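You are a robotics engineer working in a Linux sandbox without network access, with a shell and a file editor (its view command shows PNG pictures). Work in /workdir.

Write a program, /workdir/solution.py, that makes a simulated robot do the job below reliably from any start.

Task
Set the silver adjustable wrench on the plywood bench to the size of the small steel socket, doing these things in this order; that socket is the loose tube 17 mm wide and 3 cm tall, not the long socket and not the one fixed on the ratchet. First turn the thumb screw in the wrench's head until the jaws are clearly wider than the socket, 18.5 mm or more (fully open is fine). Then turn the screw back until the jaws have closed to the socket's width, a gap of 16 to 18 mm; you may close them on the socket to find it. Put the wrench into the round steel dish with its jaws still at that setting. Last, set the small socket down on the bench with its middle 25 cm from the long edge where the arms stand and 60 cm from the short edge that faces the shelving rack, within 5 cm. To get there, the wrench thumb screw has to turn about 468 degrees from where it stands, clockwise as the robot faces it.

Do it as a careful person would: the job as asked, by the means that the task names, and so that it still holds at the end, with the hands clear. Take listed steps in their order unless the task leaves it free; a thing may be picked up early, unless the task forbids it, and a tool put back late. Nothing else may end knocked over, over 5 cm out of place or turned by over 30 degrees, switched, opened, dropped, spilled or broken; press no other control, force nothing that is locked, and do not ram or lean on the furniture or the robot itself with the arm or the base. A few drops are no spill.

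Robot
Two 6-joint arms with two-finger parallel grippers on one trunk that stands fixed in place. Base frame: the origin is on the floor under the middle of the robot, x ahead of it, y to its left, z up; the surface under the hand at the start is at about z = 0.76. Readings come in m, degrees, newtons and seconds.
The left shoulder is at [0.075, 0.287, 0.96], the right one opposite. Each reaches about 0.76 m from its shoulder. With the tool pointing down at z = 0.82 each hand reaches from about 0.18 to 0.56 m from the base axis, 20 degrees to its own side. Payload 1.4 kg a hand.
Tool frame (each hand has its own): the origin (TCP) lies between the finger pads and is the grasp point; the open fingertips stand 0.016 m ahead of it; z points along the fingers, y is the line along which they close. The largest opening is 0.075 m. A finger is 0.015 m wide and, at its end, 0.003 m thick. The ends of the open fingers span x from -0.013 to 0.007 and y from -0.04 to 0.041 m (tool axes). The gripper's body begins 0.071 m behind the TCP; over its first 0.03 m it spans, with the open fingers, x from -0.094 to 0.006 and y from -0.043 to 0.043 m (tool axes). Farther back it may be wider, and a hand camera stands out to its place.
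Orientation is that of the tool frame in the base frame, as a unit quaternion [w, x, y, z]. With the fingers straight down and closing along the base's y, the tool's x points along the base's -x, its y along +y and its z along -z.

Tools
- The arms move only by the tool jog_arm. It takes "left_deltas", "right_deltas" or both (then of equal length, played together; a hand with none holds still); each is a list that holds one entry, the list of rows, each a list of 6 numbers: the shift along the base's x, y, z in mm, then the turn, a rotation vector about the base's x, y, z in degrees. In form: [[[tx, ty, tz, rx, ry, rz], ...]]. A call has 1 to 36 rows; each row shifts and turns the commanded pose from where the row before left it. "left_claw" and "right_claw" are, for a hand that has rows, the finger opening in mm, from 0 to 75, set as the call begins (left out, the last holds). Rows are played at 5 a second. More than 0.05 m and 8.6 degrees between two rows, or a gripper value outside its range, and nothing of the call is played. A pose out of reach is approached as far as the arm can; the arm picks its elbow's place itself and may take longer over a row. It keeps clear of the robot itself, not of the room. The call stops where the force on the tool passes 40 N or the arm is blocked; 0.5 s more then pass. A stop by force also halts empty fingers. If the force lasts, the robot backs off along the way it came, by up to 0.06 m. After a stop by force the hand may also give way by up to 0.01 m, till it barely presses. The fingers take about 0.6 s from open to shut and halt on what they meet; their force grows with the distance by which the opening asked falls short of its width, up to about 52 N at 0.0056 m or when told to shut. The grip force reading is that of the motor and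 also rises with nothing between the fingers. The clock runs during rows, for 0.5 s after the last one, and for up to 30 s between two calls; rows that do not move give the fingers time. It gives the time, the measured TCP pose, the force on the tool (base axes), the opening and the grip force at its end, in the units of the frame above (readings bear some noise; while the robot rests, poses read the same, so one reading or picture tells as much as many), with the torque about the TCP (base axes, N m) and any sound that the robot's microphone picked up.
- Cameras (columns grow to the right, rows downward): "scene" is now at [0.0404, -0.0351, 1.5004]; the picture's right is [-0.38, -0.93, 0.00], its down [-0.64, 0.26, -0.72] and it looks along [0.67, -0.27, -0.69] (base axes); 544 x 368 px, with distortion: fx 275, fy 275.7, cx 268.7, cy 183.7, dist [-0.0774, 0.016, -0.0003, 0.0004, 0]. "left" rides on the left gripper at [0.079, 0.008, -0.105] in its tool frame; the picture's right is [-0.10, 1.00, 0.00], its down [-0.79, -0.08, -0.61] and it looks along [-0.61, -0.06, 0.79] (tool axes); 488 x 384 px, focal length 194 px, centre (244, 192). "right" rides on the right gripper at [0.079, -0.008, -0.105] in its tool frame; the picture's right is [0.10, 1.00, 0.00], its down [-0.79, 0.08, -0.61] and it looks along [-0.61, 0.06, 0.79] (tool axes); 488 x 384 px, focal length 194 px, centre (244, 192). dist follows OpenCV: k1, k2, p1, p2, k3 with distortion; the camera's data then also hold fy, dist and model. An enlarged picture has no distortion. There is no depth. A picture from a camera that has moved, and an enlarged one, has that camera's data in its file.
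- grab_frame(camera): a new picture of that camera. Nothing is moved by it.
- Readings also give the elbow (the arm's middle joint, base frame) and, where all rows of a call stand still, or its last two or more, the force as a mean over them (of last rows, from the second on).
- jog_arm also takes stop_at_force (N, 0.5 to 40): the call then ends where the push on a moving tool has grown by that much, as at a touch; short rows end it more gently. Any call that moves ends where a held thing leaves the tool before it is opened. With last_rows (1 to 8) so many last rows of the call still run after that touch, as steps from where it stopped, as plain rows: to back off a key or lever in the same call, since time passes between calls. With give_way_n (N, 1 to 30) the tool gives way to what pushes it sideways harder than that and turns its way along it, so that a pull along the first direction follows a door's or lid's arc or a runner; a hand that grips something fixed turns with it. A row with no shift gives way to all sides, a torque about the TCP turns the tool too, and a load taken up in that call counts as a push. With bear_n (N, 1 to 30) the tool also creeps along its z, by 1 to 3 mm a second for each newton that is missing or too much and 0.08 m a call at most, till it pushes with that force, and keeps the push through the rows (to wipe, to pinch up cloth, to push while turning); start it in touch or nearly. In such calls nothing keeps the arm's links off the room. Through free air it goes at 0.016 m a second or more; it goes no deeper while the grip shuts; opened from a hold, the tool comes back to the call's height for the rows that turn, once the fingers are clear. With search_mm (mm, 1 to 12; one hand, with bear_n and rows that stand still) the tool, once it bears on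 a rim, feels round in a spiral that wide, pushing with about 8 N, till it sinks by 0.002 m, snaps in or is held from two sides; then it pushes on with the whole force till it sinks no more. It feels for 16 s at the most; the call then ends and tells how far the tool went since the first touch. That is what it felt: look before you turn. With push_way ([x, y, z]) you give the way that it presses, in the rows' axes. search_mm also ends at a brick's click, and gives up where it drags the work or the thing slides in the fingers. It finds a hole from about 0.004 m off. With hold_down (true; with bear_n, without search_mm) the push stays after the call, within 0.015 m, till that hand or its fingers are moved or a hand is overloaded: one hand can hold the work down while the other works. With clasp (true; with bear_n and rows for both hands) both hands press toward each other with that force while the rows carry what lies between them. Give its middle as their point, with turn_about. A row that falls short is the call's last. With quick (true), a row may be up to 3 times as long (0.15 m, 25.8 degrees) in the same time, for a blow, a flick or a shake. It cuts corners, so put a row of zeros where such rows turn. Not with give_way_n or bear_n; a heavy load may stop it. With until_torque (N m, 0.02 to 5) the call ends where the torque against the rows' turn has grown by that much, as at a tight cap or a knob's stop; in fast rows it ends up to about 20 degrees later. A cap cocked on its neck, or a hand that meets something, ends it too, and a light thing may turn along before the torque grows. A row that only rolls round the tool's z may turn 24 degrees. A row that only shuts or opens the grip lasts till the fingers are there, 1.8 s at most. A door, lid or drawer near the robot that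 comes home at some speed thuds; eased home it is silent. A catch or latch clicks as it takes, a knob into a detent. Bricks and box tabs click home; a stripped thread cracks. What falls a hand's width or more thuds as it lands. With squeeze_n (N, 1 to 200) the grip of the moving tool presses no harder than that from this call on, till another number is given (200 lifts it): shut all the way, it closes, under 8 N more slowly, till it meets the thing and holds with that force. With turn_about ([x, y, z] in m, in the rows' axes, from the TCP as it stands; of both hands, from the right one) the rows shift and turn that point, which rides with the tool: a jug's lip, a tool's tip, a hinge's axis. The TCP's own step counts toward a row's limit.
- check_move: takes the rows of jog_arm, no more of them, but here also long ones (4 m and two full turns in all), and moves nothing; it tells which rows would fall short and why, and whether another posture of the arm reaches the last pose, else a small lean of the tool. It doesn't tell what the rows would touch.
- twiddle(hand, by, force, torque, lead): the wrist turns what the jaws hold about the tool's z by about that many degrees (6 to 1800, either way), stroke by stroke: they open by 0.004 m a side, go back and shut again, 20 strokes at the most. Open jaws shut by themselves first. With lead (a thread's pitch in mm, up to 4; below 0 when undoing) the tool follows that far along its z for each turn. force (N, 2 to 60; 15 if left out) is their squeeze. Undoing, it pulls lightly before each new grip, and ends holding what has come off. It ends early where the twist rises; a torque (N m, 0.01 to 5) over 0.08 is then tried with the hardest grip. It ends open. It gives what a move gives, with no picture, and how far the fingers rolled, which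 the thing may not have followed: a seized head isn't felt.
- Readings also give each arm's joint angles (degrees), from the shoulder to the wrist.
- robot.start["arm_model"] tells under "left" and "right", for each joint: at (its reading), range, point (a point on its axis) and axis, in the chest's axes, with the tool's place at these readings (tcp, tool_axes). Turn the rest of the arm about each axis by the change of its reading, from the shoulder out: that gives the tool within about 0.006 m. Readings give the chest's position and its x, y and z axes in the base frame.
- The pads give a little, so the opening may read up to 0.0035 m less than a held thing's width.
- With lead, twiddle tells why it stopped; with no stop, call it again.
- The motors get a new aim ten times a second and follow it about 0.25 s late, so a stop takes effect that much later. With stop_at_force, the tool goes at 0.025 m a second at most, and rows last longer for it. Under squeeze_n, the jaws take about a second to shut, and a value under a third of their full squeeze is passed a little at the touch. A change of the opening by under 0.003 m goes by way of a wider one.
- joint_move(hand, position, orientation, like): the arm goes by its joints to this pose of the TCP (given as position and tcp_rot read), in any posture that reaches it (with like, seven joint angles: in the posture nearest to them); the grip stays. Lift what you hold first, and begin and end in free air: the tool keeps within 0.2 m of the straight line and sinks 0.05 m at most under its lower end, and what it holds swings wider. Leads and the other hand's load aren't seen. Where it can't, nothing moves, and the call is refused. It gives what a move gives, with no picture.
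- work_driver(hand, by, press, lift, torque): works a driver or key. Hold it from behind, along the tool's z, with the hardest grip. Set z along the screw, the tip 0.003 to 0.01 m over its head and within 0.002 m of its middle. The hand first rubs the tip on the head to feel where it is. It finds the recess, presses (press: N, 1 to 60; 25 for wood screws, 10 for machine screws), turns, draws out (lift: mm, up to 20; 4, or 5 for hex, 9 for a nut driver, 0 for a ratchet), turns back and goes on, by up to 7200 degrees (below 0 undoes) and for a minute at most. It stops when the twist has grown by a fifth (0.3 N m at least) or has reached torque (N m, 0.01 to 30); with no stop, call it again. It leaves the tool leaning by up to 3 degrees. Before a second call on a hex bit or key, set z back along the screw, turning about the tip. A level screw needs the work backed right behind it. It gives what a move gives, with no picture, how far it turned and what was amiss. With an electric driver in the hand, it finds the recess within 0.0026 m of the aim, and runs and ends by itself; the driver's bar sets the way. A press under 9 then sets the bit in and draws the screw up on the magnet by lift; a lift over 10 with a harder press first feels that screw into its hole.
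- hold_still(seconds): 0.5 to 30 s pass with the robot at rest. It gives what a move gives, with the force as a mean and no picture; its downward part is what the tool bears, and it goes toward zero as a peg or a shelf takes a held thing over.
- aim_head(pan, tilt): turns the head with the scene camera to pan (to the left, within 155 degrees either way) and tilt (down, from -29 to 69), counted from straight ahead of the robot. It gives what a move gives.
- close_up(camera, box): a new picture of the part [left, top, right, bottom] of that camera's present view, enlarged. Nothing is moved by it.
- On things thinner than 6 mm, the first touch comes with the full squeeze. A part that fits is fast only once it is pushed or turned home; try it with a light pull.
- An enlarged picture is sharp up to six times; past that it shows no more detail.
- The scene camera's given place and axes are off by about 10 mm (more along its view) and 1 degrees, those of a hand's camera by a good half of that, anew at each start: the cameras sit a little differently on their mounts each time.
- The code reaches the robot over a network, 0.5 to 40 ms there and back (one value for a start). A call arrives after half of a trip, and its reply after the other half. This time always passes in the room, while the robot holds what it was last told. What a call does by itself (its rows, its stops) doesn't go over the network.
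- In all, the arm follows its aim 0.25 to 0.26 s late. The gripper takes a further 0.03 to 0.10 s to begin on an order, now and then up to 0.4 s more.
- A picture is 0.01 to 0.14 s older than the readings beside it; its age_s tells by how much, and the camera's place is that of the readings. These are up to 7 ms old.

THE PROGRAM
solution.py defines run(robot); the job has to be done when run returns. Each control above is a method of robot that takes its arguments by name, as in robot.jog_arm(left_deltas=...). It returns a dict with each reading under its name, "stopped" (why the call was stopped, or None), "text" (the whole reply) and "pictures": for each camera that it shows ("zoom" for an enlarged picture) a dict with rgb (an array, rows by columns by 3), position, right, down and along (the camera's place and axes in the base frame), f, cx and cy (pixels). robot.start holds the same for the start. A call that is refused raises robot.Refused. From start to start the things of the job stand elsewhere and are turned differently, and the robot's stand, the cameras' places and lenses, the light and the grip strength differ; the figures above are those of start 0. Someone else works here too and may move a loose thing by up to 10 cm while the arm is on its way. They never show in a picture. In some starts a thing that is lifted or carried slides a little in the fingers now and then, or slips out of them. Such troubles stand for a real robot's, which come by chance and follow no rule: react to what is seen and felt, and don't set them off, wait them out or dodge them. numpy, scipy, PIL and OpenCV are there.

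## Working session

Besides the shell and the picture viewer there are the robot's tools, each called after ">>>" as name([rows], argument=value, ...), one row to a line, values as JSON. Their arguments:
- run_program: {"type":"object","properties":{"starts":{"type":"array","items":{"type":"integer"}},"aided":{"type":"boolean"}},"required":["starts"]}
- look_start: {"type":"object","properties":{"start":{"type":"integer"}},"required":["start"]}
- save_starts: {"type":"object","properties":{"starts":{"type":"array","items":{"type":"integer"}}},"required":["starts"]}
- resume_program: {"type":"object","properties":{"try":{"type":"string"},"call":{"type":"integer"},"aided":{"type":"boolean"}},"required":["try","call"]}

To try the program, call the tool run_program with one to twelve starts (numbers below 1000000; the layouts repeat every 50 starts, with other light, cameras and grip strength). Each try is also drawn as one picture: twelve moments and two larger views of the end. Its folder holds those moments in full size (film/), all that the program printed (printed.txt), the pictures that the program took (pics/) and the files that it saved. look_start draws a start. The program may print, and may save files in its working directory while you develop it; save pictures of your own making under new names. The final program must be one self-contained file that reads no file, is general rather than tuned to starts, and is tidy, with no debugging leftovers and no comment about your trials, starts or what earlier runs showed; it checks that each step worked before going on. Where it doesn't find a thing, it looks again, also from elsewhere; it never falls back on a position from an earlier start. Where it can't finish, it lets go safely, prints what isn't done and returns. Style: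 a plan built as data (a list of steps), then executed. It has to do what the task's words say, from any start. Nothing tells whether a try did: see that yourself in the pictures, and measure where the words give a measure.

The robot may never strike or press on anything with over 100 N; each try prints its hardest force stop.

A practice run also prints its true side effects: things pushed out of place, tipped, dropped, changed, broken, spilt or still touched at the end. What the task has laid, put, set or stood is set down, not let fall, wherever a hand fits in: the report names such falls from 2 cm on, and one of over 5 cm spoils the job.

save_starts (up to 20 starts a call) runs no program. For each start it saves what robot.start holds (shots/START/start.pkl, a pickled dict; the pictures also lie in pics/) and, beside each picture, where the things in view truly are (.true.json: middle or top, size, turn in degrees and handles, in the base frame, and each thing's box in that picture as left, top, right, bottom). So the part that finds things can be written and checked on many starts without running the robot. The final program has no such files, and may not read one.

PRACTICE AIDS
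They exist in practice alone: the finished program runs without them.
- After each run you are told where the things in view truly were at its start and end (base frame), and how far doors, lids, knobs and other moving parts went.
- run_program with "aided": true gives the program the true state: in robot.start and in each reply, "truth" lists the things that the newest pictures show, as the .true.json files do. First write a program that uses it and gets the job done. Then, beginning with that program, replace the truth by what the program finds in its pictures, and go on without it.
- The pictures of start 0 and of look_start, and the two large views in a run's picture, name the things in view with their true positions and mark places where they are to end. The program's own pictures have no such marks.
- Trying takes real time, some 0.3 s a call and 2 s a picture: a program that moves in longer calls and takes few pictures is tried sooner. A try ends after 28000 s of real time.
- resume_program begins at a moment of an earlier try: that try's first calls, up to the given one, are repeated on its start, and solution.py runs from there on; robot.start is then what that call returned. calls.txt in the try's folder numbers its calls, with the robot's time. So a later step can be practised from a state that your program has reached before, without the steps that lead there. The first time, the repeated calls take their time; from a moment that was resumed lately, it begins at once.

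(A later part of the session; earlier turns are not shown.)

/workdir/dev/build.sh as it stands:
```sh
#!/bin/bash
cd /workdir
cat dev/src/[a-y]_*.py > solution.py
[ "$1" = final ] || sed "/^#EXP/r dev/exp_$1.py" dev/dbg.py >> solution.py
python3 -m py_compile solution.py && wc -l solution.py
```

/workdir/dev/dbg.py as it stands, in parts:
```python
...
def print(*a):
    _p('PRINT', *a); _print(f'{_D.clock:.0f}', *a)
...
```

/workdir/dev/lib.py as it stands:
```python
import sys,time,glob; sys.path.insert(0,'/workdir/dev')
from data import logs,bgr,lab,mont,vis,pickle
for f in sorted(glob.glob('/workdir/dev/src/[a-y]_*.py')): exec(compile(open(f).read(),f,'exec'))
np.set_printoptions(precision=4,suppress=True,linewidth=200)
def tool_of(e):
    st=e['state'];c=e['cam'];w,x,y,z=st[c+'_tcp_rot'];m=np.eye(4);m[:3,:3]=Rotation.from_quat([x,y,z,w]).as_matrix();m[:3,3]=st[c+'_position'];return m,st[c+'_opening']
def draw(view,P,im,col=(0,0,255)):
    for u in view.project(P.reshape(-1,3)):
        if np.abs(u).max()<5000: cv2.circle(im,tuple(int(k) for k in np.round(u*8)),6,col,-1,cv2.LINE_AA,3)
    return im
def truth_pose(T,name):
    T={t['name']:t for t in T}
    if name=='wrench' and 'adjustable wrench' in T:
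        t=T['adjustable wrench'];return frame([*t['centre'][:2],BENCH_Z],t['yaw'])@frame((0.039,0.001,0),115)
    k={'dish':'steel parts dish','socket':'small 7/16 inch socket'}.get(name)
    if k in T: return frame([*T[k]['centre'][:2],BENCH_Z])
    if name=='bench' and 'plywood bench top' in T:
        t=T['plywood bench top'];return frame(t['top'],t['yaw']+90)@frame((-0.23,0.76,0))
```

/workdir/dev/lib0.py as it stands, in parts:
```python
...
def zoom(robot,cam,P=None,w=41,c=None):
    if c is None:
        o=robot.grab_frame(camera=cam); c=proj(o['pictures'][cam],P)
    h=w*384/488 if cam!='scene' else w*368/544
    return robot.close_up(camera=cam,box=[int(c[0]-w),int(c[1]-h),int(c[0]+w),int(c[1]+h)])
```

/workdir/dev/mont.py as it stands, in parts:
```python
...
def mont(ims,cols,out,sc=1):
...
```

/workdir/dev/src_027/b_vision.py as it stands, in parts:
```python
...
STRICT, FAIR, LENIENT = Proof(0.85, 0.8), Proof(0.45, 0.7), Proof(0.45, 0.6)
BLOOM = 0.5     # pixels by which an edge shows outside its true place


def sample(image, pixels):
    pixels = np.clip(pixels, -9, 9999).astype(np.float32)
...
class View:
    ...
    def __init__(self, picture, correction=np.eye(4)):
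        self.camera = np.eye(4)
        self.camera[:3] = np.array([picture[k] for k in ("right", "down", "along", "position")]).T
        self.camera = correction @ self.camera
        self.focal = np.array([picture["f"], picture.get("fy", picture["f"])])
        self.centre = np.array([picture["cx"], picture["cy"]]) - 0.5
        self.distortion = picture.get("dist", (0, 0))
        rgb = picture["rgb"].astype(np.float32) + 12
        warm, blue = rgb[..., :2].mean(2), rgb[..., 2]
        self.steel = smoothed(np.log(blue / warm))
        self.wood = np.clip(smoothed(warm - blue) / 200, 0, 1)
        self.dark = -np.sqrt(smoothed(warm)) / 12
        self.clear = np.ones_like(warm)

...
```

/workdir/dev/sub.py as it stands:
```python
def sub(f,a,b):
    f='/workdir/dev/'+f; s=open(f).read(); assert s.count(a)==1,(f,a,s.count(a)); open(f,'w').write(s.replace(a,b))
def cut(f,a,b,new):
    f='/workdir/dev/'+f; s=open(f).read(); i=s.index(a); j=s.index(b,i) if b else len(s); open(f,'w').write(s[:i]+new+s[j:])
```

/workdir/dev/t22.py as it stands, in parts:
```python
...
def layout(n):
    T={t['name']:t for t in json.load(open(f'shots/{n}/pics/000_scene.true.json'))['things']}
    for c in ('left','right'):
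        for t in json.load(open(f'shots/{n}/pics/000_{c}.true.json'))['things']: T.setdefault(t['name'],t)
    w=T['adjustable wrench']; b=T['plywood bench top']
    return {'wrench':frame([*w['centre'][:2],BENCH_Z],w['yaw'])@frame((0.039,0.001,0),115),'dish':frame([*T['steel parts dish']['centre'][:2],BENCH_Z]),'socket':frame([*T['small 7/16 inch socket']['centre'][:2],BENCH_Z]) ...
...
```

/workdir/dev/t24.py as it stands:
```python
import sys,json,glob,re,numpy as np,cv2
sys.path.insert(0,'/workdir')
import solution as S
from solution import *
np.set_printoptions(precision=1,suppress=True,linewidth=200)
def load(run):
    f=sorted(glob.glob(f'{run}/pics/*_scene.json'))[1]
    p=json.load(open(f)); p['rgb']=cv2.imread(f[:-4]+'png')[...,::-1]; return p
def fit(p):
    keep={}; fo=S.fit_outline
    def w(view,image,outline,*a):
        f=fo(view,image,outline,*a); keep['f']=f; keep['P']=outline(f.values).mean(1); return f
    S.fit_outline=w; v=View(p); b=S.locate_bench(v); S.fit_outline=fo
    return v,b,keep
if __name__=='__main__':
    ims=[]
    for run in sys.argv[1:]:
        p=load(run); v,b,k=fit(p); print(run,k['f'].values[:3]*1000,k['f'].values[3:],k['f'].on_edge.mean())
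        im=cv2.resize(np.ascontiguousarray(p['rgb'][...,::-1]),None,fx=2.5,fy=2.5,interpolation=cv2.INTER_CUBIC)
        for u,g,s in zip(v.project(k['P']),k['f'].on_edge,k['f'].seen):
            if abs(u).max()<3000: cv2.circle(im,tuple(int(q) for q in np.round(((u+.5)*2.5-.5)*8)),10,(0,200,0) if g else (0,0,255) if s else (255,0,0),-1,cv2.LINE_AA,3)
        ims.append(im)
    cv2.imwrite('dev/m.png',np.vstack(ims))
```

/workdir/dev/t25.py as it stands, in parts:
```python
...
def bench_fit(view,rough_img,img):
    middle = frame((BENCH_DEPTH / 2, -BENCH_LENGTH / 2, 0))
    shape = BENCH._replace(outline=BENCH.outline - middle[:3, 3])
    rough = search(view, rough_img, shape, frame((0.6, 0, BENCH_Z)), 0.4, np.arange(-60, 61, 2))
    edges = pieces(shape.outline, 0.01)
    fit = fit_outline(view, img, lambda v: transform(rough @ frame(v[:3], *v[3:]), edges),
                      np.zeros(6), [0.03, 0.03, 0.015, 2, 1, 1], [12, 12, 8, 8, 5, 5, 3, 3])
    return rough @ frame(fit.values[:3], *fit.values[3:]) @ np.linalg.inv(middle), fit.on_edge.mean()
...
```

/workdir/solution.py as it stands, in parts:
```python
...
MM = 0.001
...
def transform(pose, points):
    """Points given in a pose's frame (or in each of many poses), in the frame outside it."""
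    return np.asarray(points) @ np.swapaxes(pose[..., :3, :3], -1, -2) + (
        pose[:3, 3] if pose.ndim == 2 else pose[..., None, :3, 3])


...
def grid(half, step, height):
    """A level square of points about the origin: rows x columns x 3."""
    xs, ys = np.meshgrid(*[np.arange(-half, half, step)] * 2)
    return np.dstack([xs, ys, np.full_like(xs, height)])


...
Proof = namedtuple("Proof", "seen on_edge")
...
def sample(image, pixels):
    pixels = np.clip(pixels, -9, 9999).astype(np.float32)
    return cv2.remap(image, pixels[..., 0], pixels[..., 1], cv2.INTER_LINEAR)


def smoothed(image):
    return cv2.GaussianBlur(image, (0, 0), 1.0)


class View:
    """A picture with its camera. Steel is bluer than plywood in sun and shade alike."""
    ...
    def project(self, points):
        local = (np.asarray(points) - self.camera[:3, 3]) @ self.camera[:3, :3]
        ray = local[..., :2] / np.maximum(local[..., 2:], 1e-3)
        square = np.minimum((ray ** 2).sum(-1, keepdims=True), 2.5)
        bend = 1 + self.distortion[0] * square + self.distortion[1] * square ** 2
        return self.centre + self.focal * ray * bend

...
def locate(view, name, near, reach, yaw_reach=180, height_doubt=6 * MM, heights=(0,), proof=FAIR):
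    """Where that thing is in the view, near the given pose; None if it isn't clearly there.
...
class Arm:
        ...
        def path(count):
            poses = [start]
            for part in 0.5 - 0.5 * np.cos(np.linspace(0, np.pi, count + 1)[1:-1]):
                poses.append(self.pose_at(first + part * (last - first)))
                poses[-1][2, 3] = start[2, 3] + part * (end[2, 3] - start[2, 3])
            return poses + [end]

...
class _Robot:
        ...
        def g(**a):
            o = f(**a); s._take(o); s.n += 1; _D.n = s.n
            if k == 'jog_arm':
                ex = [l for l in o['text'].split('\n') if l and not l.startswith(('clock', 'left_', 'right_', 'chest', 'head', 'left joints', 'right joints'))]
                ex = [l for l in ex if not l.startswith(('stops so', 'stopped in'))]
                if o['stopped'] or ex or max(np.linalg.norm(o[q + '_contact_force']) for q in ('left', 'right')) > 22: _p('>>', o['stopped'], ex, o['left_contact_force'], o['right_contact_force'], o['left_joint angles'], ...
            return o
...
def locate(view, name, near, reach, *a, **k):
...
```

View /workdir/dev/m.png

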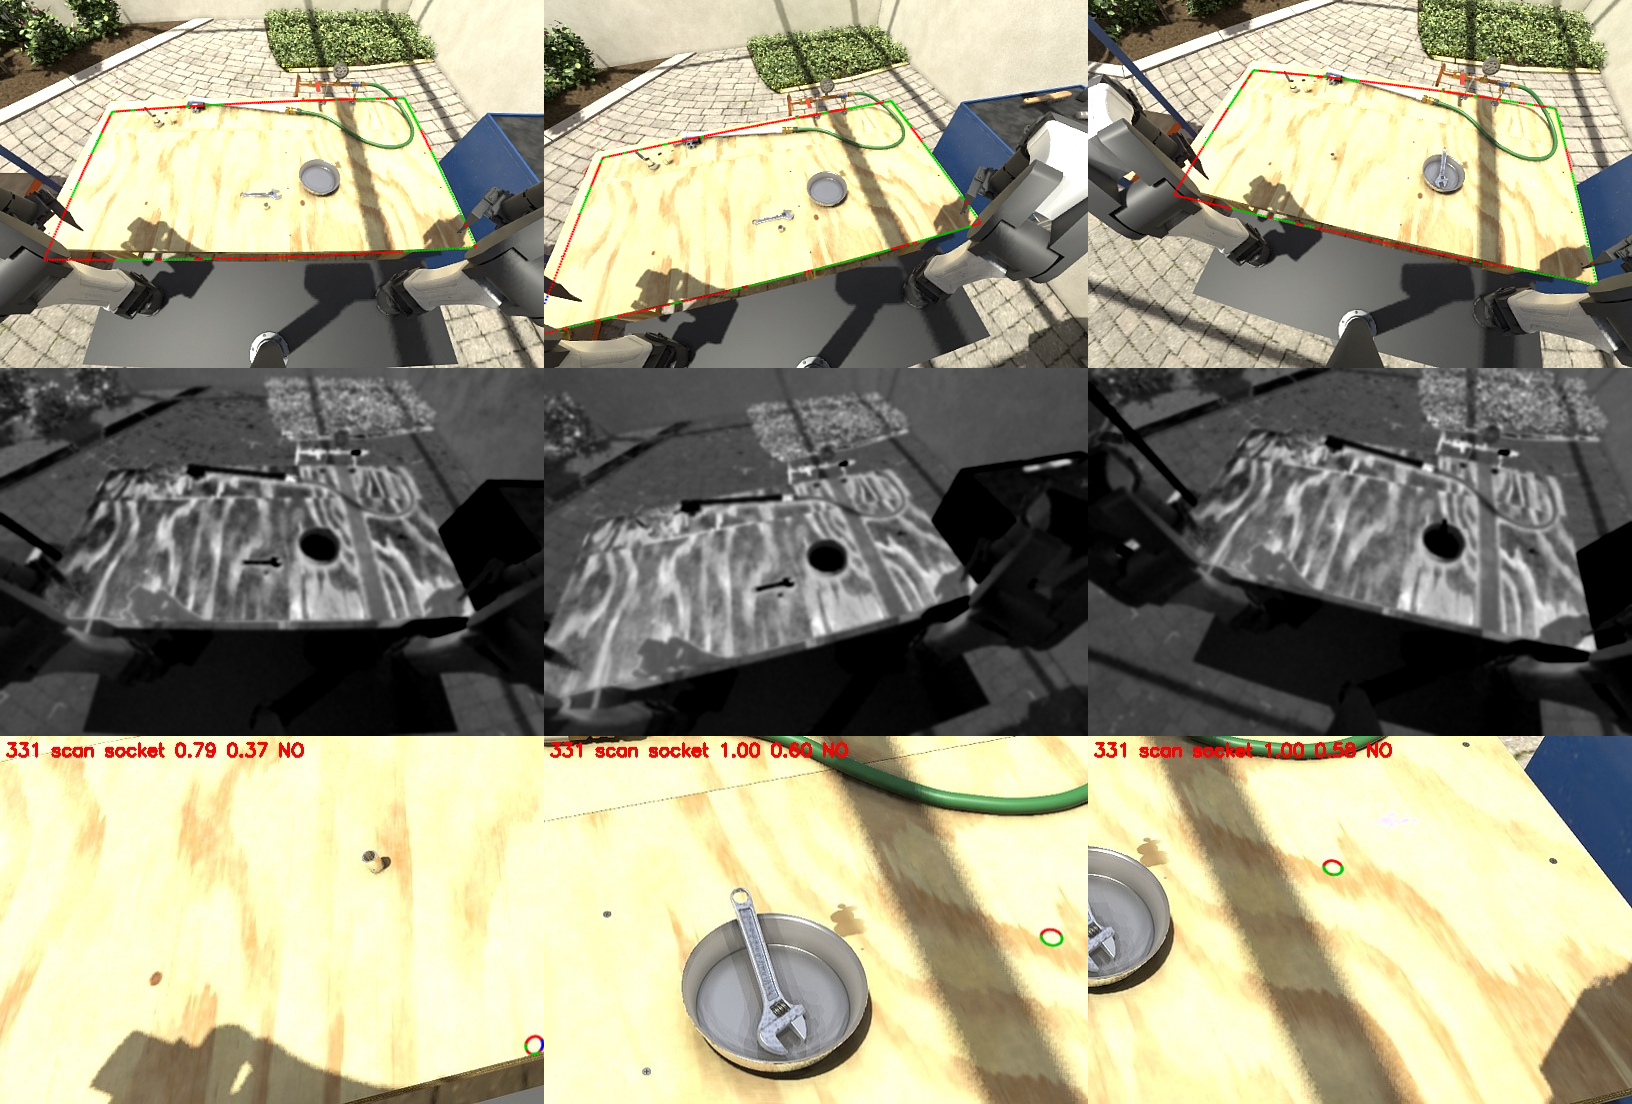

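```bash
cd /workdir; cat dev/t12.py; python - <<'E'
import cv2,numpy as np,glob
for f in ('runs/028_start4/pics/015_scene.png','runs/027_start500/pics/015_scene.png','runs/026_start437/pics/015_scene.png','runs/028_start504/pics/015_scene.png'):
    im=cv2.imread(f)[...,::-1]; b=im[150:215,120:230].reshape(-1,3); p=im[20:60,170:260].reshape(-1,3)
    print(f,'\n wood',np.percentile(b,[5,25,50,75,95,100],axis=0).astype(int).tolist(),'\n pave',np.percentile(p,[5,50,95,100],axis=0).astype(int).tolist())
im=cv2.imread('runs/028_start4/pics/015_scene.png')[...,::-1]
print(im[150,78:104].tolist()); print(im[88:106,160].tolist())
E
```

```text
import sys; sys.path.insert(0,'/workdir/dev')
exec(open("/workdir/dev/lib.py").read())
# usage: t12.py RUNGLOB who name 'options' [show]
glb,who,name,opts=sys.argv[1:5]; ims=[]
last=[None]
_fo=fit_outline
def fit_outline(view,image,outline,*a):
    f=_fo(view,image,outline,*a)
    if last[0] is None or f.on_edge.sum()>last[0][0].on_edge.sum(): last[0]=(f,outline(f.values).mean(1))
    return f
for f in sorted(glob.glob(f'/workdir/runs/{glb}/shots.pkl')):
    R=[r for r in pickle.load(open(f,'rb'))[1] if r[0]==who and r[1]==name]
    R=eval('R['+(sys.argv[5] if len(sys.argv)>5 else ':')+']')
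    for _,_,pic,cam,clear,near,reach,_ in R:
        v=View(pic); v.camera=cam; v.clear=clear.astype(np.float32); out=f.split('start')[1][:-10].ljust(5)
        for o in eval(opts):
            last[0]=None; o=dict(o); yr=o.pop('yr',15)
            r=locate(v,name,near,reach,yr,**o)
            if last[0] is None: out+=' | -'; continue
            ft,P=last[0]
            c=(P.mean(0)-transform(near,pieces(SHAPES[name].outline,SHAPES[name].grain).mean(1)).mean(0))@near[:3,:3]*1000
            out+=f' | {"ok" if r else "NO"} {share(ft):.2f} {c[0]:6.1f}{c[1]:6.1f}{c[2]:6.1f} sw{ft.values[7]*1000:5.2f}'
        print(out)
        if last[0] is None: continue
        im=np.ascontiguousarray(pic['rgb'][...,::-1]).copy(); draw(v,P[ft.on_edge],im,(0,200,0)); draw(v,P[~ft.on_edge],im); cv2.putText(im,out[:5]+f'{share(ft):.2f}',(5,25),0,0.8,(255,0,0),2); ims.append(cv2.resize(im,(488,int(im.shape[0]*488/im.shape[1]))))
n=len(ims);cols=3 if n<=6 else 4 if n<=12 else 5 if n<=20 else 6
mont(ims[:30],cols,'/workdir/dev/m.png',min(1,1700/cols/488))
runs/028_start4/pics/015_scene.png 
 wood [[252, 238, 166], [254, 254, 200], [255, 255, 213], [255, 255, 221], [255, 255, 227], [255, 255, 238]] 
 pave [[127, 112, 89], [248, 238, 213], [255, 255, 244], [255, 255, 255]]
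runs/027_start500/pics/015_scene.png 
 wood [[250, 216, 155], [254, 246, 187], [255, 254, 200], [255, 255, 206], [255, 255, 213], [255, 255, 225]] 
 pave [[164, 152, 136], [216, 202, 187], [238, 223, 207], [255, 244, 227]]
runs/026_start437/pics/015_scene.png 
 wood [[246, 211, 148], [254, 240, 177], [255, 253, 191], [255, 255, 198], [255, 255, 204], [255, 255, 231]] 
 pave [[86, 77, 65], [197, 185, 163], [237, 223, 199], [254, 240, 217]]
runs/028_start504/pics/015_scene.png 
 wood [[202, 166, 116], [219, 191, 140], [227, 207, 152], [231, 212, 159], [235, 217, 165], [243, 226, 173]] 
 pave [[123, 114, 102], [165, 155, 143], [181, 171, 158], [202, 191, 177]]
[[249, 238, 212], [255, 255, 228], [250, 240, 212], [234, 224, 194], [253, 247, 213], [255, 254, 217], [255, 255, 218], [254, 254, 220], [255, 255, 228], [255, 255, 233], [254, 254, 238], [254, 254, 241], [255, 255, 241], [255, 255, 236], [255, 255, 223], [254, 254, 210], [253, 253, 200], [254, 253, 194], [255, 255, 192], [255, 254, 194], [253, 253, 201], [255, 255, 214], [255, 255, 224], [255, 255, 228], [253, 253, 229], [255, 255, 236]]
[[255, 247, 221], [255, 247, 220], [255, 250, 224], [254, 249, 222], [255, 250, 224], [255, 251, 227], [253, 244, 219], [222, 212, 188], [253, 244, 222], [255, 253, 232], [255, 255, 235], [255, 255, 233], [254, 254, 225], [255, 255, 226], [255, 255, 224], [255, 255, 219], [253, 254, 211], [254, 255, 210]]
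```

```bash
cd /workdir; python - <<'E'
import cv2,numpy as np,glob,json,sys
sys.path.insert(0,'.')
from solution import *
for f in ['runs/028_start4/pics/%s_scene'%n for n in ('000','015','017','370')]+[sorted(glob.glob('runs/005_start4/pics/*scene.png'))[1][:-4]]+['runs/027_start500/pics/000_scene','runs/027_start500/pics/015_scene','runs/028_start504/pics/000_scene','runs/028_start504/pics/015_scene']:
    p=json.load(open(f+'.json')); p['rgb']=cv2.imread(f+'.png')[...,::-1]; v=View(p)
    o=[]
    for c in ((0.48,-0.184,0.772),(0.33,-0.05,0.76),(0.33,0.12,0.76)):
        px=v.project(grid(0.02,0.002,0)+c); o.append(np.median(sample(p['rgb'].astype(np.float32),px).reshape(-1,3),0).astype(int).tolist())
    lin=(p['rgb']/255.)**2.2
    print(f,p['f'],o,p['rgb'].mean().round(0),lin.mean().round(3))
E
```

```text
0 runs/028_start4/pics/000_scene 228.4 [[183, 185, 191], [254, 254, 227], [254, 254, 208]] 155.0 0.437
0 runs/028_start4/pics/015_scene 228.4 [[175, 177, 181], [254, 254, 218], [254, 254, 204]] 160.0 0.469
0 runs/028_start4/pics/017_scene 228.4 [[169, 171, 176], [254, 254, 207], [254, 254, 193]] 166.0 0.495
0 runs/028_start4/pics/370_scene 228.4 [[162, 164, 171], [254, 254, 210], [254, 254, 199]] 157.0 0.446
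0 runs/005_start4/pics/005_scene 228.4 [[174, 175, 180], [254, 254, 216], [254, 254, 202]] 156.0 0.459
0 runs/027_start500/pics/000_scene 259.9 [[253, 240, 182], [254, 254, 209], [233, 205, 158]] 151.0 0.413
0 runs/027_start500/pics/015_scene 259.9 [[253, 233, 175], [254, 254, 201], [254, 235, 175]] 149.0 0.406
0 runs/028_start504/pics/000_scene 288.5 [[128, 128, 137], [106, 97, 75], [216, 191, 144]] 117.0 0.258
0 runs/028_start504/pics/015_scene 288.5 [[132, 131, 141], [229, 212, 159], [220, 195, 147]] 134.0 0.314
```

```bash
cd /workdir; bash dev/build.sh final; cat > dev/t26.py <<'E'
import sys,json,glob,re,numpy as np,cv2,pickle
sys.path.insert(0,'/workdir'); sys.path.insert(0,'/workdir/dev')
import solution as S
from solution import *
from t22 import layout
from t25 import bench_fit
from multiprocessing import Pool
np.set_printoptions(precision=1,suppress=True,linewidth=200)
def unclip(p,lo=243,ratio=1.35):
    rgb=p['rgb'].astype(np.float32)+12; warm,blue=rgb[...,:2].mean(2),rgb[...,2]
    burnt=np.clip((warm-12-lo)/(253-lo),0,1)*np.clip((warm-blue-4)/10,0,1)
    return warm+burnt*np.maximum(ratio*blue-warm,0),blue
def op(im,k): return cv2.morphologyEx(im,cv2.MORPH_OPEN,cv2.getStructuringElement(cv2.MORPH_ELLIPSE,(k,k)))
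def variants(p,v):
    w,b=unclip(p); u=np.clip(smoothed(w-b)/200,0,1); raw=np.clip((w-b)/200,0,1)
    return {'old':v.wood,'unclip':u,'open9':op(u,9),'open15':op(u,15),'rawopen7':smoothed(op(raw,7)),'rawopen11':smoothed(op(raw,11))}
def one(a):
    f,over=a; n=int(f.split('start')[1].split('/')[0])%50; n={18:68}.get(n,n)
    p=json.load(open(f)); p['rgb']=cv2.imread(f[:-4]+'png')[...,::-1]; q=dict(p)
    t,tb=layout(n); v=View(p)
    if over:
        px=v.project(transform(tb,grid(0.1,0.005,0)+[0.3,-0.5,0])); g=over/np.median(sample(p['rgb'][...,2].astype(np.float32),px))
        q['rgb']=np.clip(p['rgb']*g,0,255).astype(np.uint8)
    v=View(q); res={}
    for k,im in variants(q,v).items():
        B,s=bench_fit(v,im,im); w=View(p,tb@np.linalg.inv(B)); e=[]
        for name in ('wrench','dish'):
            z=locate(w,name,t[name],0.05,10,height_doubt=1*MM,proof=Proof(0.3,0.3))
            e+=list((np.linalg.inv(tb)@z.pose)[:2,3]*1000-(np.linalg.inv(tb)@t[name])[:2,3]*1000) if z else [99]*2
        res[k]=np.r_[e,s]
    return f[5:].split('/')[0],res
if __name__=='__main__':
    runs=sorted({r.split('start')[1]:r for r in sorted(glob.glob('runs/0[12]*_start*'))}.values())
    fs=[g[1] for g in (sorted(glob.glob(r+'/pics/*_scene.json')) for r in runs) if len(g)>1 and abs(json.load(open(g[1]))['along'][1])<0.05]
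    fs+=['runs/028_start4/pics/017_scene.json']
    for over in map(int,sys.argv[1:]):
        with Pool(2) as P: out=P.map(one,[(f,over) for f in fs])
        print('over',over,len(out))
        for k in out[0][1]:
            E=np.array([o[1][k] for o in out]); med=np.median(E,0); d=np.hypot(*E[:,:2].T)
            print(k.ljust(10),'median',med[:2],'q',np.percentile(E[:,4],[0,5,50]).round(2).tolist(),'err',np.percentile(d,[50,90,97,100]),[(out[i][0][9:],int(d[i]),round(E[i,4].item(),2)) for i in np.argsort(-d)[:5]],[o[1][k].round(2).tolist() for o in out if o[0]=='028_start4'][:1] if not over else '')
E
export OMP_NUM_THREADS=1 OPENBLAS_NUM_THREADS=1; time python dev/t26.py 0 215
```

```text
1168 solution.py
over 0 88
old        median [ 4.5 -3.2] q [0.38, 0.6, 0.79] err [ 5.7 13.  19.8 33.1] [('436', 33, 0.61), ('4', 26, 0.38), ('219', 21, 0.73), ('221', 18, 0.69), ('150', 18, 0.67)] [[26.74, 0.36, 23.87, -6.61, 0.38]]
unclip     median [ 4.4 -3.2] q [0.54, 0.65, 0.8] err [ 5.5  9.1 18.1 33.1] [('436', 33, 0.61), ('219', 21, 0.73), ('150', 18, 0.67), ('221', 18, 0.7), ('209', 16, 0.69)] [[3.02, 1.67, 8.05, 0.96, 0.71]]
open9      median [ 4.4 -4.3] q [0.38, 0.52, 0.7] err [ 6.7 10.7 18.1 32.6] [('436', 32, 0.53), ('219', 22, 0.63), ('221', 18, 0.63), ('150', 17, 0.55), ('209', 16, 0.56)] [[3.15, 5.52, 8.59, 4.64, 0.57]]
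open15     median [ 4.5 -3.8] q [0.3, 0.4, 0.6] err [ 6.4 14.1 26.5 54.4] [('436', 54, 0.43), ('56', 49, 0.59), ('259', 27, 0.3), ('219', 25, 0.55), ('221', 18, 0.52)] [[3.36, -11.2, 2.96, -13.61, 0.46]]
rawopen7   median [ 4.5 -4.1] q [0.37, 0.56, 0.72] err [ 6.3 10.2 18.3 33.3] [('436', 33, 0.56), ('219', 22, 0.65), ('221', 18, 0.65), ('150', 18, 0.6), ('209', 16, 0.59)] [[3.03, 4.86, 8.66, 3.93, 0.61]]
rawopen11  median [ 4.6 -4. ] q [0.27, 0.44, 0.61] err [ 6.5 13.7 20.3 48.5] [('56', 48, 0.6), ('436', 34, 0.5), ('219', 22, 0.6), ('221', 18, 0.54), ('150', 18, 0.5)] [[4.29, 0.01, 8.59, -0.7, 0.51]]
over 215 88
old        median [20.   0.4] q [0.18, 0.25, 0.43] err [ 30.   75.7  82.7 140. ] [('430', 140, 0.18), ('428', 86, 0.46), ('522', 83, 0.47), ('193', 82, 0.3), ('246', 81, 0.5)] 
unclip     median [ 4.9 -2.2] q [0.24, 0.53, 0.76] err [  6.   15.5  40.1 140. ] [('8', 140, 0.24), ('255', 57, 0.49), ('436', 40, 0.57), ('430', 39, 0.5), ('219', 23, 0.72)] 
open9      median [ 5.4 -3.2] q [0.23, 0.51, 0.65] err [ 7.  19.3 38.2 58.1] [('8', 58, 0.36), ('436', 41, 0.53), ('428', 40, 0.23), ('73', 37, 0.51), ('255', 27, 0.51)] 
open15     median [ 5.7 -3.8] q [0.32, 0.4, 0.56] err [ 8.7 21.6 32.2 58.7] [('8', 58, 0.32), ('436', 41, 0.49), ('241', 33, 0.53), ('428', 31, 0.32), ('73', 29, 0.4)] 
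rawopen7   median [ 5.5 -4.8] q [0.32, 0.49, 0.65] err [ 8.6 21.3 32.  55.6] [('8', 55, 0.32), ('436', 43, 0.51), ('73', 36, 0.53), ('219', 29, 0.66), ('255', 27, 0.49)] 
rawopen11  median [ 6.2 -7. ] q [0.3, 0.36, 0.56] err [11.5 26.5 42.9 69.7] [('436', 69, 0.43), ('522', 56, 0.3), ('8', 56, 0.3), ('428', 34, 0.32), ('507', 30, 0.38)] 
real	1m42.726s
user	3m10.929s
sys	0m2.391s
```

```bash
cd /workdir; cp solution.py dev/sol_noclip.py; cat > dev/e3.py <<'E'
from sub import *
sub('src/b_vision.py','''        rgb = picture["rgb"].astype(np.float32) + 12
        warm, blue = rgb[..., :2].mean(2), rgb[..., 2]
        self.steel''','''        rgb = picture["rgb"].astype(np.float32) + BLACK_LIFT
        shown, blue = rgb[..., :2].mean(2), rgb[..., 2]
        # In overexposed wood, red and green are cut off at white; the blue tells what they were.
        burnt = np.clip((shown - BLACK_LIFT - 243) / 10, 0, 1) * np.clip((shown - blue - 4) / 10, 0, 1)
        warm = shown + burnt * np.maximum(WOOD_WARMTH * blue - shown, 0)
        self.steel''')
sub('src/b_vision.py','np.sqrt(smoothed(warm)) / 12','np.sqrt(smoothed(shown)) / 12')
sub('src/b_vision.py','''BLOOM = 0.5     # pixels by which an edge shows outside its true place
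''','''BLOOM = 0.5         # pixels by which an edge shows outside its true place
BLACK_LIFT = 12     # added to all colours, so that the grain in dark parts doesn't pass for colour
WOOD_WARMTH = 1.35  # plywood's red and green over its blue
''')
E
cd dev; python e3.py; cd ..; bash dev/build.sh final
cat > dev/t27.py <<'E'
import sys,json,glob,re,numpy as np,cv2,pickle
sys.path.insert(0,'/workdir'); sys.path.insert(0,'/workdir/dev')
import solution as N, sol_noclip as O
from multiprocessing import Pool
np.set_printoptions(precision=2,suppress=True,linewidth=200)
def one(f):
    out=[]
    R=[r for r in pickle.load(open(f,'rb'))[1] if r[0] in('inspect','look','straddle','look_round') and r[1]!='fallen socket']
    ins=[r for r in R if r[0]=='inspect']; R=[r for r in R if r[0]!='inspect']+ins[::3]
    for who,name,pic,cam,clear,near,reach,tg in R:
        burnt=((pic['rgb'][...,:2].mean(2)>246)&(clear>0)).mean()
        if burnt<0.01: continue
        row=[]
        for M in (O,N):
            v=M.View(pic); v.camera=cam; v.clear=clear.astype(np.float32)
            s=M.locate(v,name,near,reach,12 if who=='inspect' else 15,proof=M.Proof(0.45,0.0),heights=np.array([0,-6,8,16])/1000 if (who,name)==('look','wrench') else (0,))
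            row.append(s)
        if None not in row: out.append((f[5:-10],who,name,burnt,[s.share for s in row],[np.nan if s.gap is None else s.gap*1000-tg for s in row],(row[1].pose-row[0].pose)[:3,3]*1000))
    return out
if __name__=='__main__':
    with Pool(2) as P: out=sum(P.map(one,sorted(glob.glob('runs/02[1-8]*/shots.pkl')),1),[])
    pickle.dump(out,open('dev/t27.pkl','wb'))
    for who,name in sorted({o[1:3] for o in out}):
        X=[o for o in out if o[1:3]==(who,name)]; sh=np.array([o[4] for o in X])
        print(who,name,len(X),'share',np.percentile(sh,[0,10,50],axis=0).T.tolist().__repr__()[:0],np.percentile(sh[:,0],[0,10,50]),np.percentile(sh[:,1],[0,10,50]),'shift',np.percentile([np.linalg.norm(o[6]) for o in X],[50,90,100]))
    for run in sorted({o[0] for o in out}):
        X=[o for o in out if o[0]==run and o[1]=='inspect']
        if X: print(run,len(X),'burnt %.2f'%np.mean([o[3] for o in X]),'gap err',np.nanmean([o[5] for o in X],0),np.nanstd([o[5] for o in X],0),'share',np.mean([o[4] for o in X],0),'shift',np.mean([o[6] for o in X],0))
E
export OMP_NUM_THREADS=1 OPENBLAS_NUM_THREADS=1; time python dev/t27.py
```

```text
1173 solution.py
inspect wrench 142 share  [0.96 0.98 0.99] [0.96 0.98 0.99] shift [0.   0.1  0.49]
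look socket 10 share  [0.   0.66 0.83] [0.   0.66 0.83] shift [0.01 0.23 1.88]
look wrench 66 share  [0.83 0.94 0.99] [0.84 0.94 0.99] shift [0.04 0.46 2.25]
look_round dish 21 share  [0.01 0.05 0.34] [0.   0.03 0.34] shift [  0.05 260.57 319.71]
look_round socket 8 share  [0.27 0.31 0.44] [0.27 0.31 0.43] shift [0.02 1.41 3.44]
straddle socket 12 share  [0.56 0.61 0.85] [0.56 0.62 0.86] shift [0.01 0.46 1.  ]
024_start155 1 burnt 0.01 gap err [-0.26 -0.29] [0. 0.] share [0.99 0.99] shift [0.02 0.01 0.01]
024_start205 8 burnt 0.02 gap err [-0.34 -0.33] [0.16 0.16] share [0.99 0.99] shift [-0.    0.   -0.01]
024_start255 5 burnt 0.16 gap err [-0.23 -0.23] [0.03 0.03] share [0.99 0.99] shift [ 0.01  0.   -0.01]
024_start305 7 burnt 0.28 gap err [-0.1  -0.09] [0.04 0.02] share [0.99 0.99] shift [ 0.    0.05 -0.06]
024_start309 7 burnt 0.03 gap err [-0.14 -0.14] [0.09 0.09] share [0.99 0.99] shift [0. 0. 0.]
024_start320 3 burnt 0.02 gap err [-0.3 -0.3] [0.07 0.07] share [0.99 0.99] shift [-0.   -0.    0.01]
024_start346 7 burnt 0.01 gap err [-0.31 -0.31] [0.09 0.09] share [0.99 0.99] shift [0. 0. 0.]
024_start355 4 burnt 0.01 gap err [0.02 0.02] [0.06 0.06] share [0.98 0.98] shift [0. 0. 0.]
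025_start416 2 burnt 0.01 gap err [-0.21 -0.21] [0.02 0.02] share [0.99 0.99] shift [0. 0. 0.]
025_start418 6 burnt 0.01 gap err [-0.04 -0.03] [0.02 0.02] share [1. 1.] shift [-0.   -0.   -0.01]
025_start424 5 burnt 0.02 gap err [-0.25 -0.25] [0.07 0.07] share [1. 1.] shift [ 0.  0. -0.]
025_start427 6 burnt 0.03 gap err [-0.24 -0.24] [0.06 0.06] share [1. 1.] shift [ 0.    0.   -0.02]
025_start428 9 burnt 0.01 gap err [-0.18 -0.17] [0.06 0.06] share [0.99 0.99] shift [ 0.01  0.01 -0.03]
025_start430 4 burnt 0.11 gap err [0.26 0.26] [0.09 0.08] share [1. 1.] shift [-0.02  0.01  0.03]
025_start432 6 burnt 0.04 gap err [-0.04 -0.04] [0.06 0.06] share [0.97 0.97] shift [ 0.  0. -0.]
025_start434 7 burnt 0.02 gap err [-0.09 -0.09] [0.1 0.1] share [0.97 0.97] shift [0. 0. 0.]
026_start408 5 burnt 0.02 gap err [-0.13 -0.14] [0.06 0.06] share [0.99 0.98] shift [ 0.01  0.   -0.  ]
026_start436 8 burnt 0.01 gap err [-0.2 -0.2] [0.07 0.07] share [0.99 0.99] shift [-0. -0.  0.]
026_start437 3 burnt 0.10 gap err [-0.21 -0.21] [0.06 0.06] share [0.99 0.99] shift [-0.02 -0.01  0.02]
026_start439 2 burnt 0.08 gap err [0.34 0.33] [0.01 0.01] share [0.99 0.99] shift [ 0.01 -0.   -0.01]
026_start442 4 burnt 0.03 gap err [-0.11 -0.11] [0.07 0.07] share [0.98 0.98] shift [0. 0. 0.]
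026_start445 5 burnt 0.02 gap err [-0.07 -0.07] [0.05 0.06] share [0.99 0.99] shift [-0. -0. -0.]
026_start447 7 burnt 0.02 gap err [-0.29 -0.31] [0.11 0.1 ] share [0.99 0.99] shift [-0.01 -0.    0.02]
026_start448 7 burnt 0.03 gap err [-0.16 -0.16] [0.1 0.1] share [0.99 0.99] shift [-0. -0.  0.]
028_start4 7 burnt 0.20 gap err [-0.14 -0.15] [0.06 0.06] share [0.99 0.99] shift [-0.03 -0.02  0.07]
028_start504 7 burnt 0.09 gap err [-0.27 -0.27] [0.15 0.15] share [0.99 0.99] shift [-0.01 -0.    0.01]
real	0m44.338s
user	1m19.630s
sys	0m2.643s
```

```bash
cd /workdir; bash dev/build.sh; cat dev/sh.py | head -20
```

```text
1320 solution.py
import sys,glob,pickle,cv2,re
sys.path.insert(0,'/workdir/dev');from mont import mont
ims=[]
for f in sorted(glob.glob(f'/workdir/runs/{sys.argv[1]}/**/shots.pkl',recursive=True)):
    S=[cv2.imdecode(j,1) for l,j in pickle.load(open(f,'rb'))[0] if re.search(sys.argv[2],l)]
    S=eval('S['+(sys.argv[3] if len(sys.argv)>3 else ':')+']')
    for im in S: cv2.putText(im,f.split('start')[1].split('/')[0],(5,45),0,0.6,(255,0,0),2)
    ims+=[cv2.resize(im,(488,int(im.shape[0]*488/im.shape[1]))) for im in S]
print(len(ims));n=len(ims);cols=3 if n<=6 else 4 if n<=12 else 5 if n<=20 else 6
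mont(ims[:30],cols,'/workdir/dev/m.png',min(1,1700/cols/488))
```

>>> run_program(starts=[4,10,36,31,22,522], aided=true)

```text
start 4: the program ran to its end; ended at 304 s after 267 calls; force stops 0; side effects: none; picture: runs/029_start4/film.png
truly, at the start (base frame, m): adjustable wrench middle [0.426, 0.029, 0.765], turned -92.0 degrees; steel parts dish middle [0.48, -0.184, 0.781], turned 29.0 degrees; small 7/16 inch socket middle [0.37, 0.01, 0.774], turned -84.0 degrees; plywood bench top top [0.45, 0.06, 0.76], turned -90.0 degrees; wrench sliding jaw middle [0.435, -0.028, 0.766], slid to 0.0157 (shut 0.0, open 0.022)
truly, at the end (base frame, m): adjustable wrench middle [0.505, -0.187, 0.795], turned 180.0 degrees; steel parts dish middle [0.48, -0.184, 0.781], turned 29.0 degrees; small 7/16 inch socket middle [0.468, 0.217, 0.774], turned -85.0 degrees; plywood bench top top [0.45, 0.06, 0.76], turned -90.0 degrees; wrench sliding jaw middle [0.45, -0.2, 0.781], slid to 0.0173 (shut 0.0, open 0.022)
truly, parts that move: wrench sliding jaw slides from 0 (shut) to 22 (open) mm: 15.7 at the start, 15.6 to 19.9 on the way, 17.3 at the end; wrench thumb screw turns from 0 (shut) to 2276 (open) degrees: 1657.1 at the start, 1657 to 2108.9 on the way, 1831.2 at the end; spare repair clamp sprung half turns from 0 (shut) to 60 (open) degrees: 16.4 at the start, 16.4 to 16.4 on the way, 16.4 at the end; hose connector release collar slides from 0 (shut) to 4 (open) mm: -0 at the start, -0 to -0 on the way, -0 at the end; red supply valve lever turns from 0 (shut) to 90 (open) degrees: 0 at the start, 0 to 0 on the way, 0 at the end; ratchet square drive turns from 0 (shut) to 360 (open) degrees: -0 at the start, -0 to -0 on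 the way, -0 at the end
304 Done.

start 10: the program ran to its end; ended at 404 s after 355 calls; force stops 0; side effects: none; picture: runs/029_start10/film.png
truly, at the start (base frame, m): adjustable wrench middle [0.455, -0.022, 0.765], turned -137.0 degrees; steel parts dish middle [0.577, -0.229, 0.781], turned -78.0 degrees; small 7/16 inch socket middle [0.358, -0.165, 0.774], turned -146.0 degrees; plywood bench top top [0.55, -0.04, 0.76], turned -90.0 degrees; wrench sliding jaw middle [0.421, -0.07, 0.766], slid to 0.0157 (shut 0.0, open 0.022)
truly, at the end (base frame, m): wrench thumb screw middle [0.567, -0.239, 0.786], turned to 1815.2 degrees (shut 0.0, open 2276.0); adjustable wrench middle [0.603, -0.225, 0.795], turned -161.0 degrees; steel parts dish middle [0.577, -0.229, 0.781], turned -78.0 degrees; small 7/16 inch socket middle [0.573, 0.114, 0.774], turned -96.0 degrees; plywood bench top top [0.55, -0.04, 0.76], turned -90.0 degrees
truly, parts that move: wrench sliding jaw slides from 0 (shut) to 22 (open) mm: 15.7 at the start, 15.6 to 20 on the way, 17.1 at the end; wrench thumb screw turns from 0 (shut) to 2276 (open) degrees: 1657.1 at the start, 1657.1 to 2118.5 on the way, 1815.2 at the end; hose connector release collar slides from 0 (shut) to 4 (open) mm: -0 at the start, -0 to -0 on the way, -0 at the end; red supply valve lever turns from 0 (shut) to 90 (open) degrees: 0 at the start, 0 to 0 on the way, 0 at the end; pipe repair clamp sprung half turns from 0 (shut) to 60 (open) degrees: 16.4 at the start, 16.4 to 16.4 on the way, 16.4 at the end
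298 Setback while trying to set the socket down at its place: the place is out of the left arm's reach
404 Done.

start 36: the program ran to its end; ended at 374 s after 332 calls; force stops 0; side effects: none; picture: runs/029_start36/film.png
truly, at the start (base frame, m): adjustable wrench middle [0.47, 0.047, 0.765], turned -80.0 degrees; steel parts dish middle [0.49, -0.283, 0.781], turned -154.0 degrees; small 7/16 inch socket middle [0.308, -0.14, 0.774], turned 117.0 degrees; plywood bench top top [0.5, 0.01, 0.76], turned -90.0 degrees; wrench sliding jaw middle [0.491, -0.007, 0.766], slid to 0.0157 (shut 0.0, open 0.022)
truly, at the end (base frame, m): wrench thumb screw middle [0.476, -0.286, 0.785], turned to 1783.5 degrees (shut 0.0, open 2276.0); adjustable wrench middle [0.514, -0.287, 0.794], turned 176.0 degrees; steel parts dish middle [0.49, -0.283, 0.781], turned -154.0 degrees; small 7/16 inch socket middle [0.519, 0.162, 0.774], turned -123.0 degrees; plywood bench top top [0.5, 0.01, 0.76], turned -90.0 degrees; wrench sliding jaw middle [0.458, -0.296, 0.781], slid to 0.0168 (shut 0.0, open 0.022)
truly, parts that move: wrench sliding jaw slides from 0 (shut) to 22 (open) mm: 15.7 at the start, 15.6 to 20.1 on the way, 16.8 at the end; wrench thumb screw turns from 0 (shut) to 2276 (open) degrees: 1657.1 at the start, 1657 to 2129.1 on the way, 1783.5 at the end; red supply valve lever turns from 0 (shut) to 90 (open) degrees: 0 at the start, 0 to 0 on the way, 0 at the end; hose connector release collar slides from 0 (shut) to 4 (open) mm: -0 at the start, -0 to -0 on the way, -0 at the end; ratchet square drive turns from 0 (shut) to 360 (open) degrees: -0 at the start, -0 to -0 on the way, -0 at the end; pipe repair clamp sprung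 half turns from 0 (shut) to 60 (open) degrees: 16.4 at the start, 16.4 to 16.4 on the way, 16.4 at the end
374 Done.

start 31: the program ran to its end; ended at 344 s after 297 calls; force stops 0; side effects: none; picture: runs/029_start31/film.png
truly, at the start (base frame, m): adjustable wrench middle [0.532, -0.008, 0.765], turned -107.0 degrees; steel parts dish middle [0.553, -0.234, 0.781], turned -147.0 degrees; small 7/16 inch socket middle [0.305, -0.099, 0.774], turned -86.0 degrees; plywood bench top top [0.5, 0.01, 0.76], turned -90.0 degrees; wrench sliding jaw middle [0.527, -0.066, 0.766], slid to 0.0157 (shut 0.0, open 0.022)
truly, at the end (base frame, m): adjustable wrench middle [0.575, -0.241, 0.794], turned 179.0 degrees; steel parts dish middle [0.553, -0.234, 0.781], turned -147.0 degrees; small 7/16 inch socket middle [0.522, 0.183, 0.774], turned -55.0 degrees; plywood bench top top [0.5, 0.01, 0.76], turned -90.0 degrees
truly, parts that move: wrench sliding jaw slides from 0 (shut) to 22 (open) mm: 15.7 at the start, 15.6 to 20.2 on the way, 16.9 at the end; wrench thumb screw turns from 0 (shut) to 2276 (open) degrees: 1657.1 at the start, 1657 to 2136 on the way, 1794 at the end; hose connector release collar slides from 0 (shut) to 4 (open) mm: -0 at the start, -0 to -0 on the way, -0 at the end; red supply valve lever turns from 0 (shut) to 90 (open) degrees: 0 at the start, 0 to 0 on the way, 0 at the end; blue bleed cock turns from 0 (shut) to 90 (open) degrees: 0 at the start, 0 to 0 on the way, 0 at the end; pipe repair clamp sprung half turns from 0 (shut) to 60 (open) degrees: 16.4 at the start, 16.4 to 16.4 on the way, 16.4 at the end
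28 Setback while trying to open the jaws: the place is out of the right arm's reach
344 Done.

start 22: the program ran to its end; ended at 388 s after 337 calls; force stops 0; side effects: none; picture: runs/029_start22/film.png
truly, at the start (base frame, m): adjustable wrench middle [0.455, 0.079, 0.765], turned -45.0 degrees; steel parts dish middle [0.458, -0.186, 0.781], turned -73.0 degrees; small 7/16 inch socket middle [0.334, -0.119, 0.774], turned 74.0 degrees; plywood bench top top [0.5, 0.06, 0.76], turned -90.0 degrees; wrench sliding jaw middle [0.504, 0.047, 0.766], slid to 0.0157 (shut 0.0, open 0.022)
truly, at the end (base frame, m): adjustable wrench middle [0.483, -0.19, 0.795], turned 175.0 degrees; steel parts dish middle [0.458, -0.186, 0.781], turned -73.0 degrees; small 7/16 inch socket middle [0.513, 0.22, 0.774], turned 76.0 degrees; plywood bench top top [0.5, 0.06, 0.76], turned -90.0 degrees
truly, parts that move: wrench sliding jaw slides from 0 (shut) to 22 (open) mm: 15.7 at the start, 15.6 to 20.2 on the way, 17.3 at the end; wrench thumb screw turns from 0 (shut) to 2276 (open) degrees: 1657.1 at the start, 1657 to 2135.5 on the way, 1829.8 at the end; hose connector release collar slides from 0 (shut) to 4 (open) mm: -0 at the start, -0 to -0 on the way, -0 at the end
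388 Done.

start 522: the program ran to its end; ended at 339 s after 303 calls; force stops 0; side effects: none; picture: runs/029_start522/film.png
truly, at the start (base frame, m): adjustable wrench middle [0.455, 0.079, 0.765], turned -45.0 degrees; steel parts dish middle [0.458, -0.186, 0.781], turned -73.0 degrees; small 7/16 inch socket middle [0.334, -0.119, 0.774], turned 74.0 degrees; plywood bench top top [0.5, 0.06, 0.76], turned -90.0 degrees; wrench sliding jaw middle [0.504, 0.047, 0.766], slid to 0.0157 (shut 0.0, open 0.022)
truly, at the end (base frame, m): adjustable wrench middle [0.479, -0.188, 0.794], turned 175.0 degrees; steel parts dish middle [0.458, -0.186, 0.781], turned -73.0 degrees; small 7/16 inch socket middle [0.51, 0.216, 0.774], turned 75.0 degrees; plywood bench top top [0.5, 0.06, 0.76], turned -90.0 degrees
truly, parts that move: wrench sliding jaw slides from 0 (shut) to 22 (open) mm: 15.7 at the start, 15.6 to 20.1 on the way, 17.2 at the end; wrench thumb screw turns from 0 (shut) to 2276 (open) degrees: 1657.1 at the start, 1657 to 2124.8 on the way, 1825.4 at the end; hose connector release collar slides from 0 (shut) to 4 (open) mm: -0 at the start, -0 to -0 on the way, -0 at the end
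338 Done.
```

```bash
cd /workdir; grep -n -E "close_up|aim_head" runs/027_start522/calls.txt | tail -22 | tr '\n' ';'; echo; ls runs/027_start522/pics/*zoom.png | tail -22 | tr '\n' ' '; python - <<'E'
import sys,glob,cv2
sys.path.insert(0,'/workdir/dev');from mont import mont
F=sorted(glob.glob('/workdir/runs/027_start522/pics/*zoom.png'))[-20:]
ims=[]
for f in F:
    im=cv2.resize(cv2.imread(f),(488,360)); cv2.putText(im,f[-12:-9],(5,30),0,1,(0,0,255),2); ims.append(im)
mont(ims,5,'/workdir/dev/m.png',0.7)
E
grep -E "socket" runs/029_start522/log.txt | grep -v fallen | tail -14 | cut -c1-150
```

```text
229:229 254.8 s close_up;243:243 274.1 s close_up;257:257 290.7 s close_up;258:258 290.8 s close_up;259:259 290.8 s close_up;260:260 290.9 s close_up;261:261 291.0 s close_up;262:262 291.0 s close_up;264:264 298.1 s close_up;265:265 298.2 s close_up;267:267 299.1 s close_up;270:270 306.8 s close_up;271:271 306.9 s close_up;272:272 306.9 s close_up;274:274 314.5 s close_up;276:276 315.9 s close_up;282:282 319.9 s close_up;294:294 328.4 s close_up;302:302 341.3 s close_up;316:316 357.9 s close_up;317:317 357.9 s close_up;318:318 358.0 s close_up;
runs/027_start522/pics/263_zoom.png runs/027_start522/pics/278_zoom.png runs/027_start522/pics/293_zoom.png runs/027_start522/pics/294_zoom.png runs/027_start522/pics/295_zoom.png runs/027_start522/pics/296_zoom.png runs/027_start522/pics/297_zoom.png runs/027_start522/pics/298_zoom.png runs/027_start522/pics/300_zoom.png runs/027_start522/pics/301_zoom.png runs/027_start522/pics/304_zoom.png runs/027_start522/pics/307_zoom.png runs/027_start522/pics/308_zoom.png runs/027_start522/pics/309_zoom.png runs/027_start522/pics/311_zoom.png runs/027_start522/pics/314_zoom.png runs/027_start522/pics/320_zoom.png runs/027_start522/pics/332_zoom.png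 runs/027_start522/pics/341_zoom.png runs/027_start522/pics/356_zoom.png runs/027_start522/pics/357_zoom.png runs/027_start522/pics/358_zoom.png   15.9 #13 scan socket 1.00 1.00 [ 336.6 -114.3  760. ] err [ 2.6  4.7 -0. ] 
  60.9 #51 scan socket 1.00 1.00 [ 335.7 -122.4  760. ] err [ 1.7 -3.4 -0. ] 
 244.6 #224 scan socket 1.00 1.00 [ 334.2 -113.   760. ] err [ 0.2  6.  -0. ] 
 295.9 #265 scan socket 1.00 1.00 [ 337.  -108.8  760. ] err [ 3.  10.2 -0. ] 
 295.9 #268 scan socket 1.00 1.00 [ 337.  -108.8  760. ] err [ 3.  10.2 -0. ] 
 295.9 #268 leg socket left [ 334.2 -111.6  776. ] p0 y45 -> [508.8 227.6 776. ] p0 y45 
 303.3 #270 look socket NOT FOUND 1.00 0.08
 303.3 #271 look socket 1.00 0.83 [ 334.  -120.9  754.9] err [ 0.  -1.9 -5.1] 
 305.4 #274 look socket 1.00 0.79 [ 336.6 -119.8  753.3] err [ 2.6 -0.8 -6.7] 
 308.8 #279 straddle socket 1.00 0.75 [ 333.  -122.9  761.8] err [-1.  -3.9  1.8] 
 312.9 #282 leg socket left [ 330.  -120.9  776. ] p0 y-0 -> [505.8 215.4 776. ] p0 y45 
 338.5 #303 scan socket 1.00 1.00 [507.7 217.1 760. ] err [-2.3  1.1 -0. ] 
 338.5 #303 end {'adjustable wrench': {'centre': [0.479, -0.188, 0.794], 'tilt': 13, 'foot_top_z': [0.771, 0.817]}, 'steel parts dish': {'centre': [0.
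```

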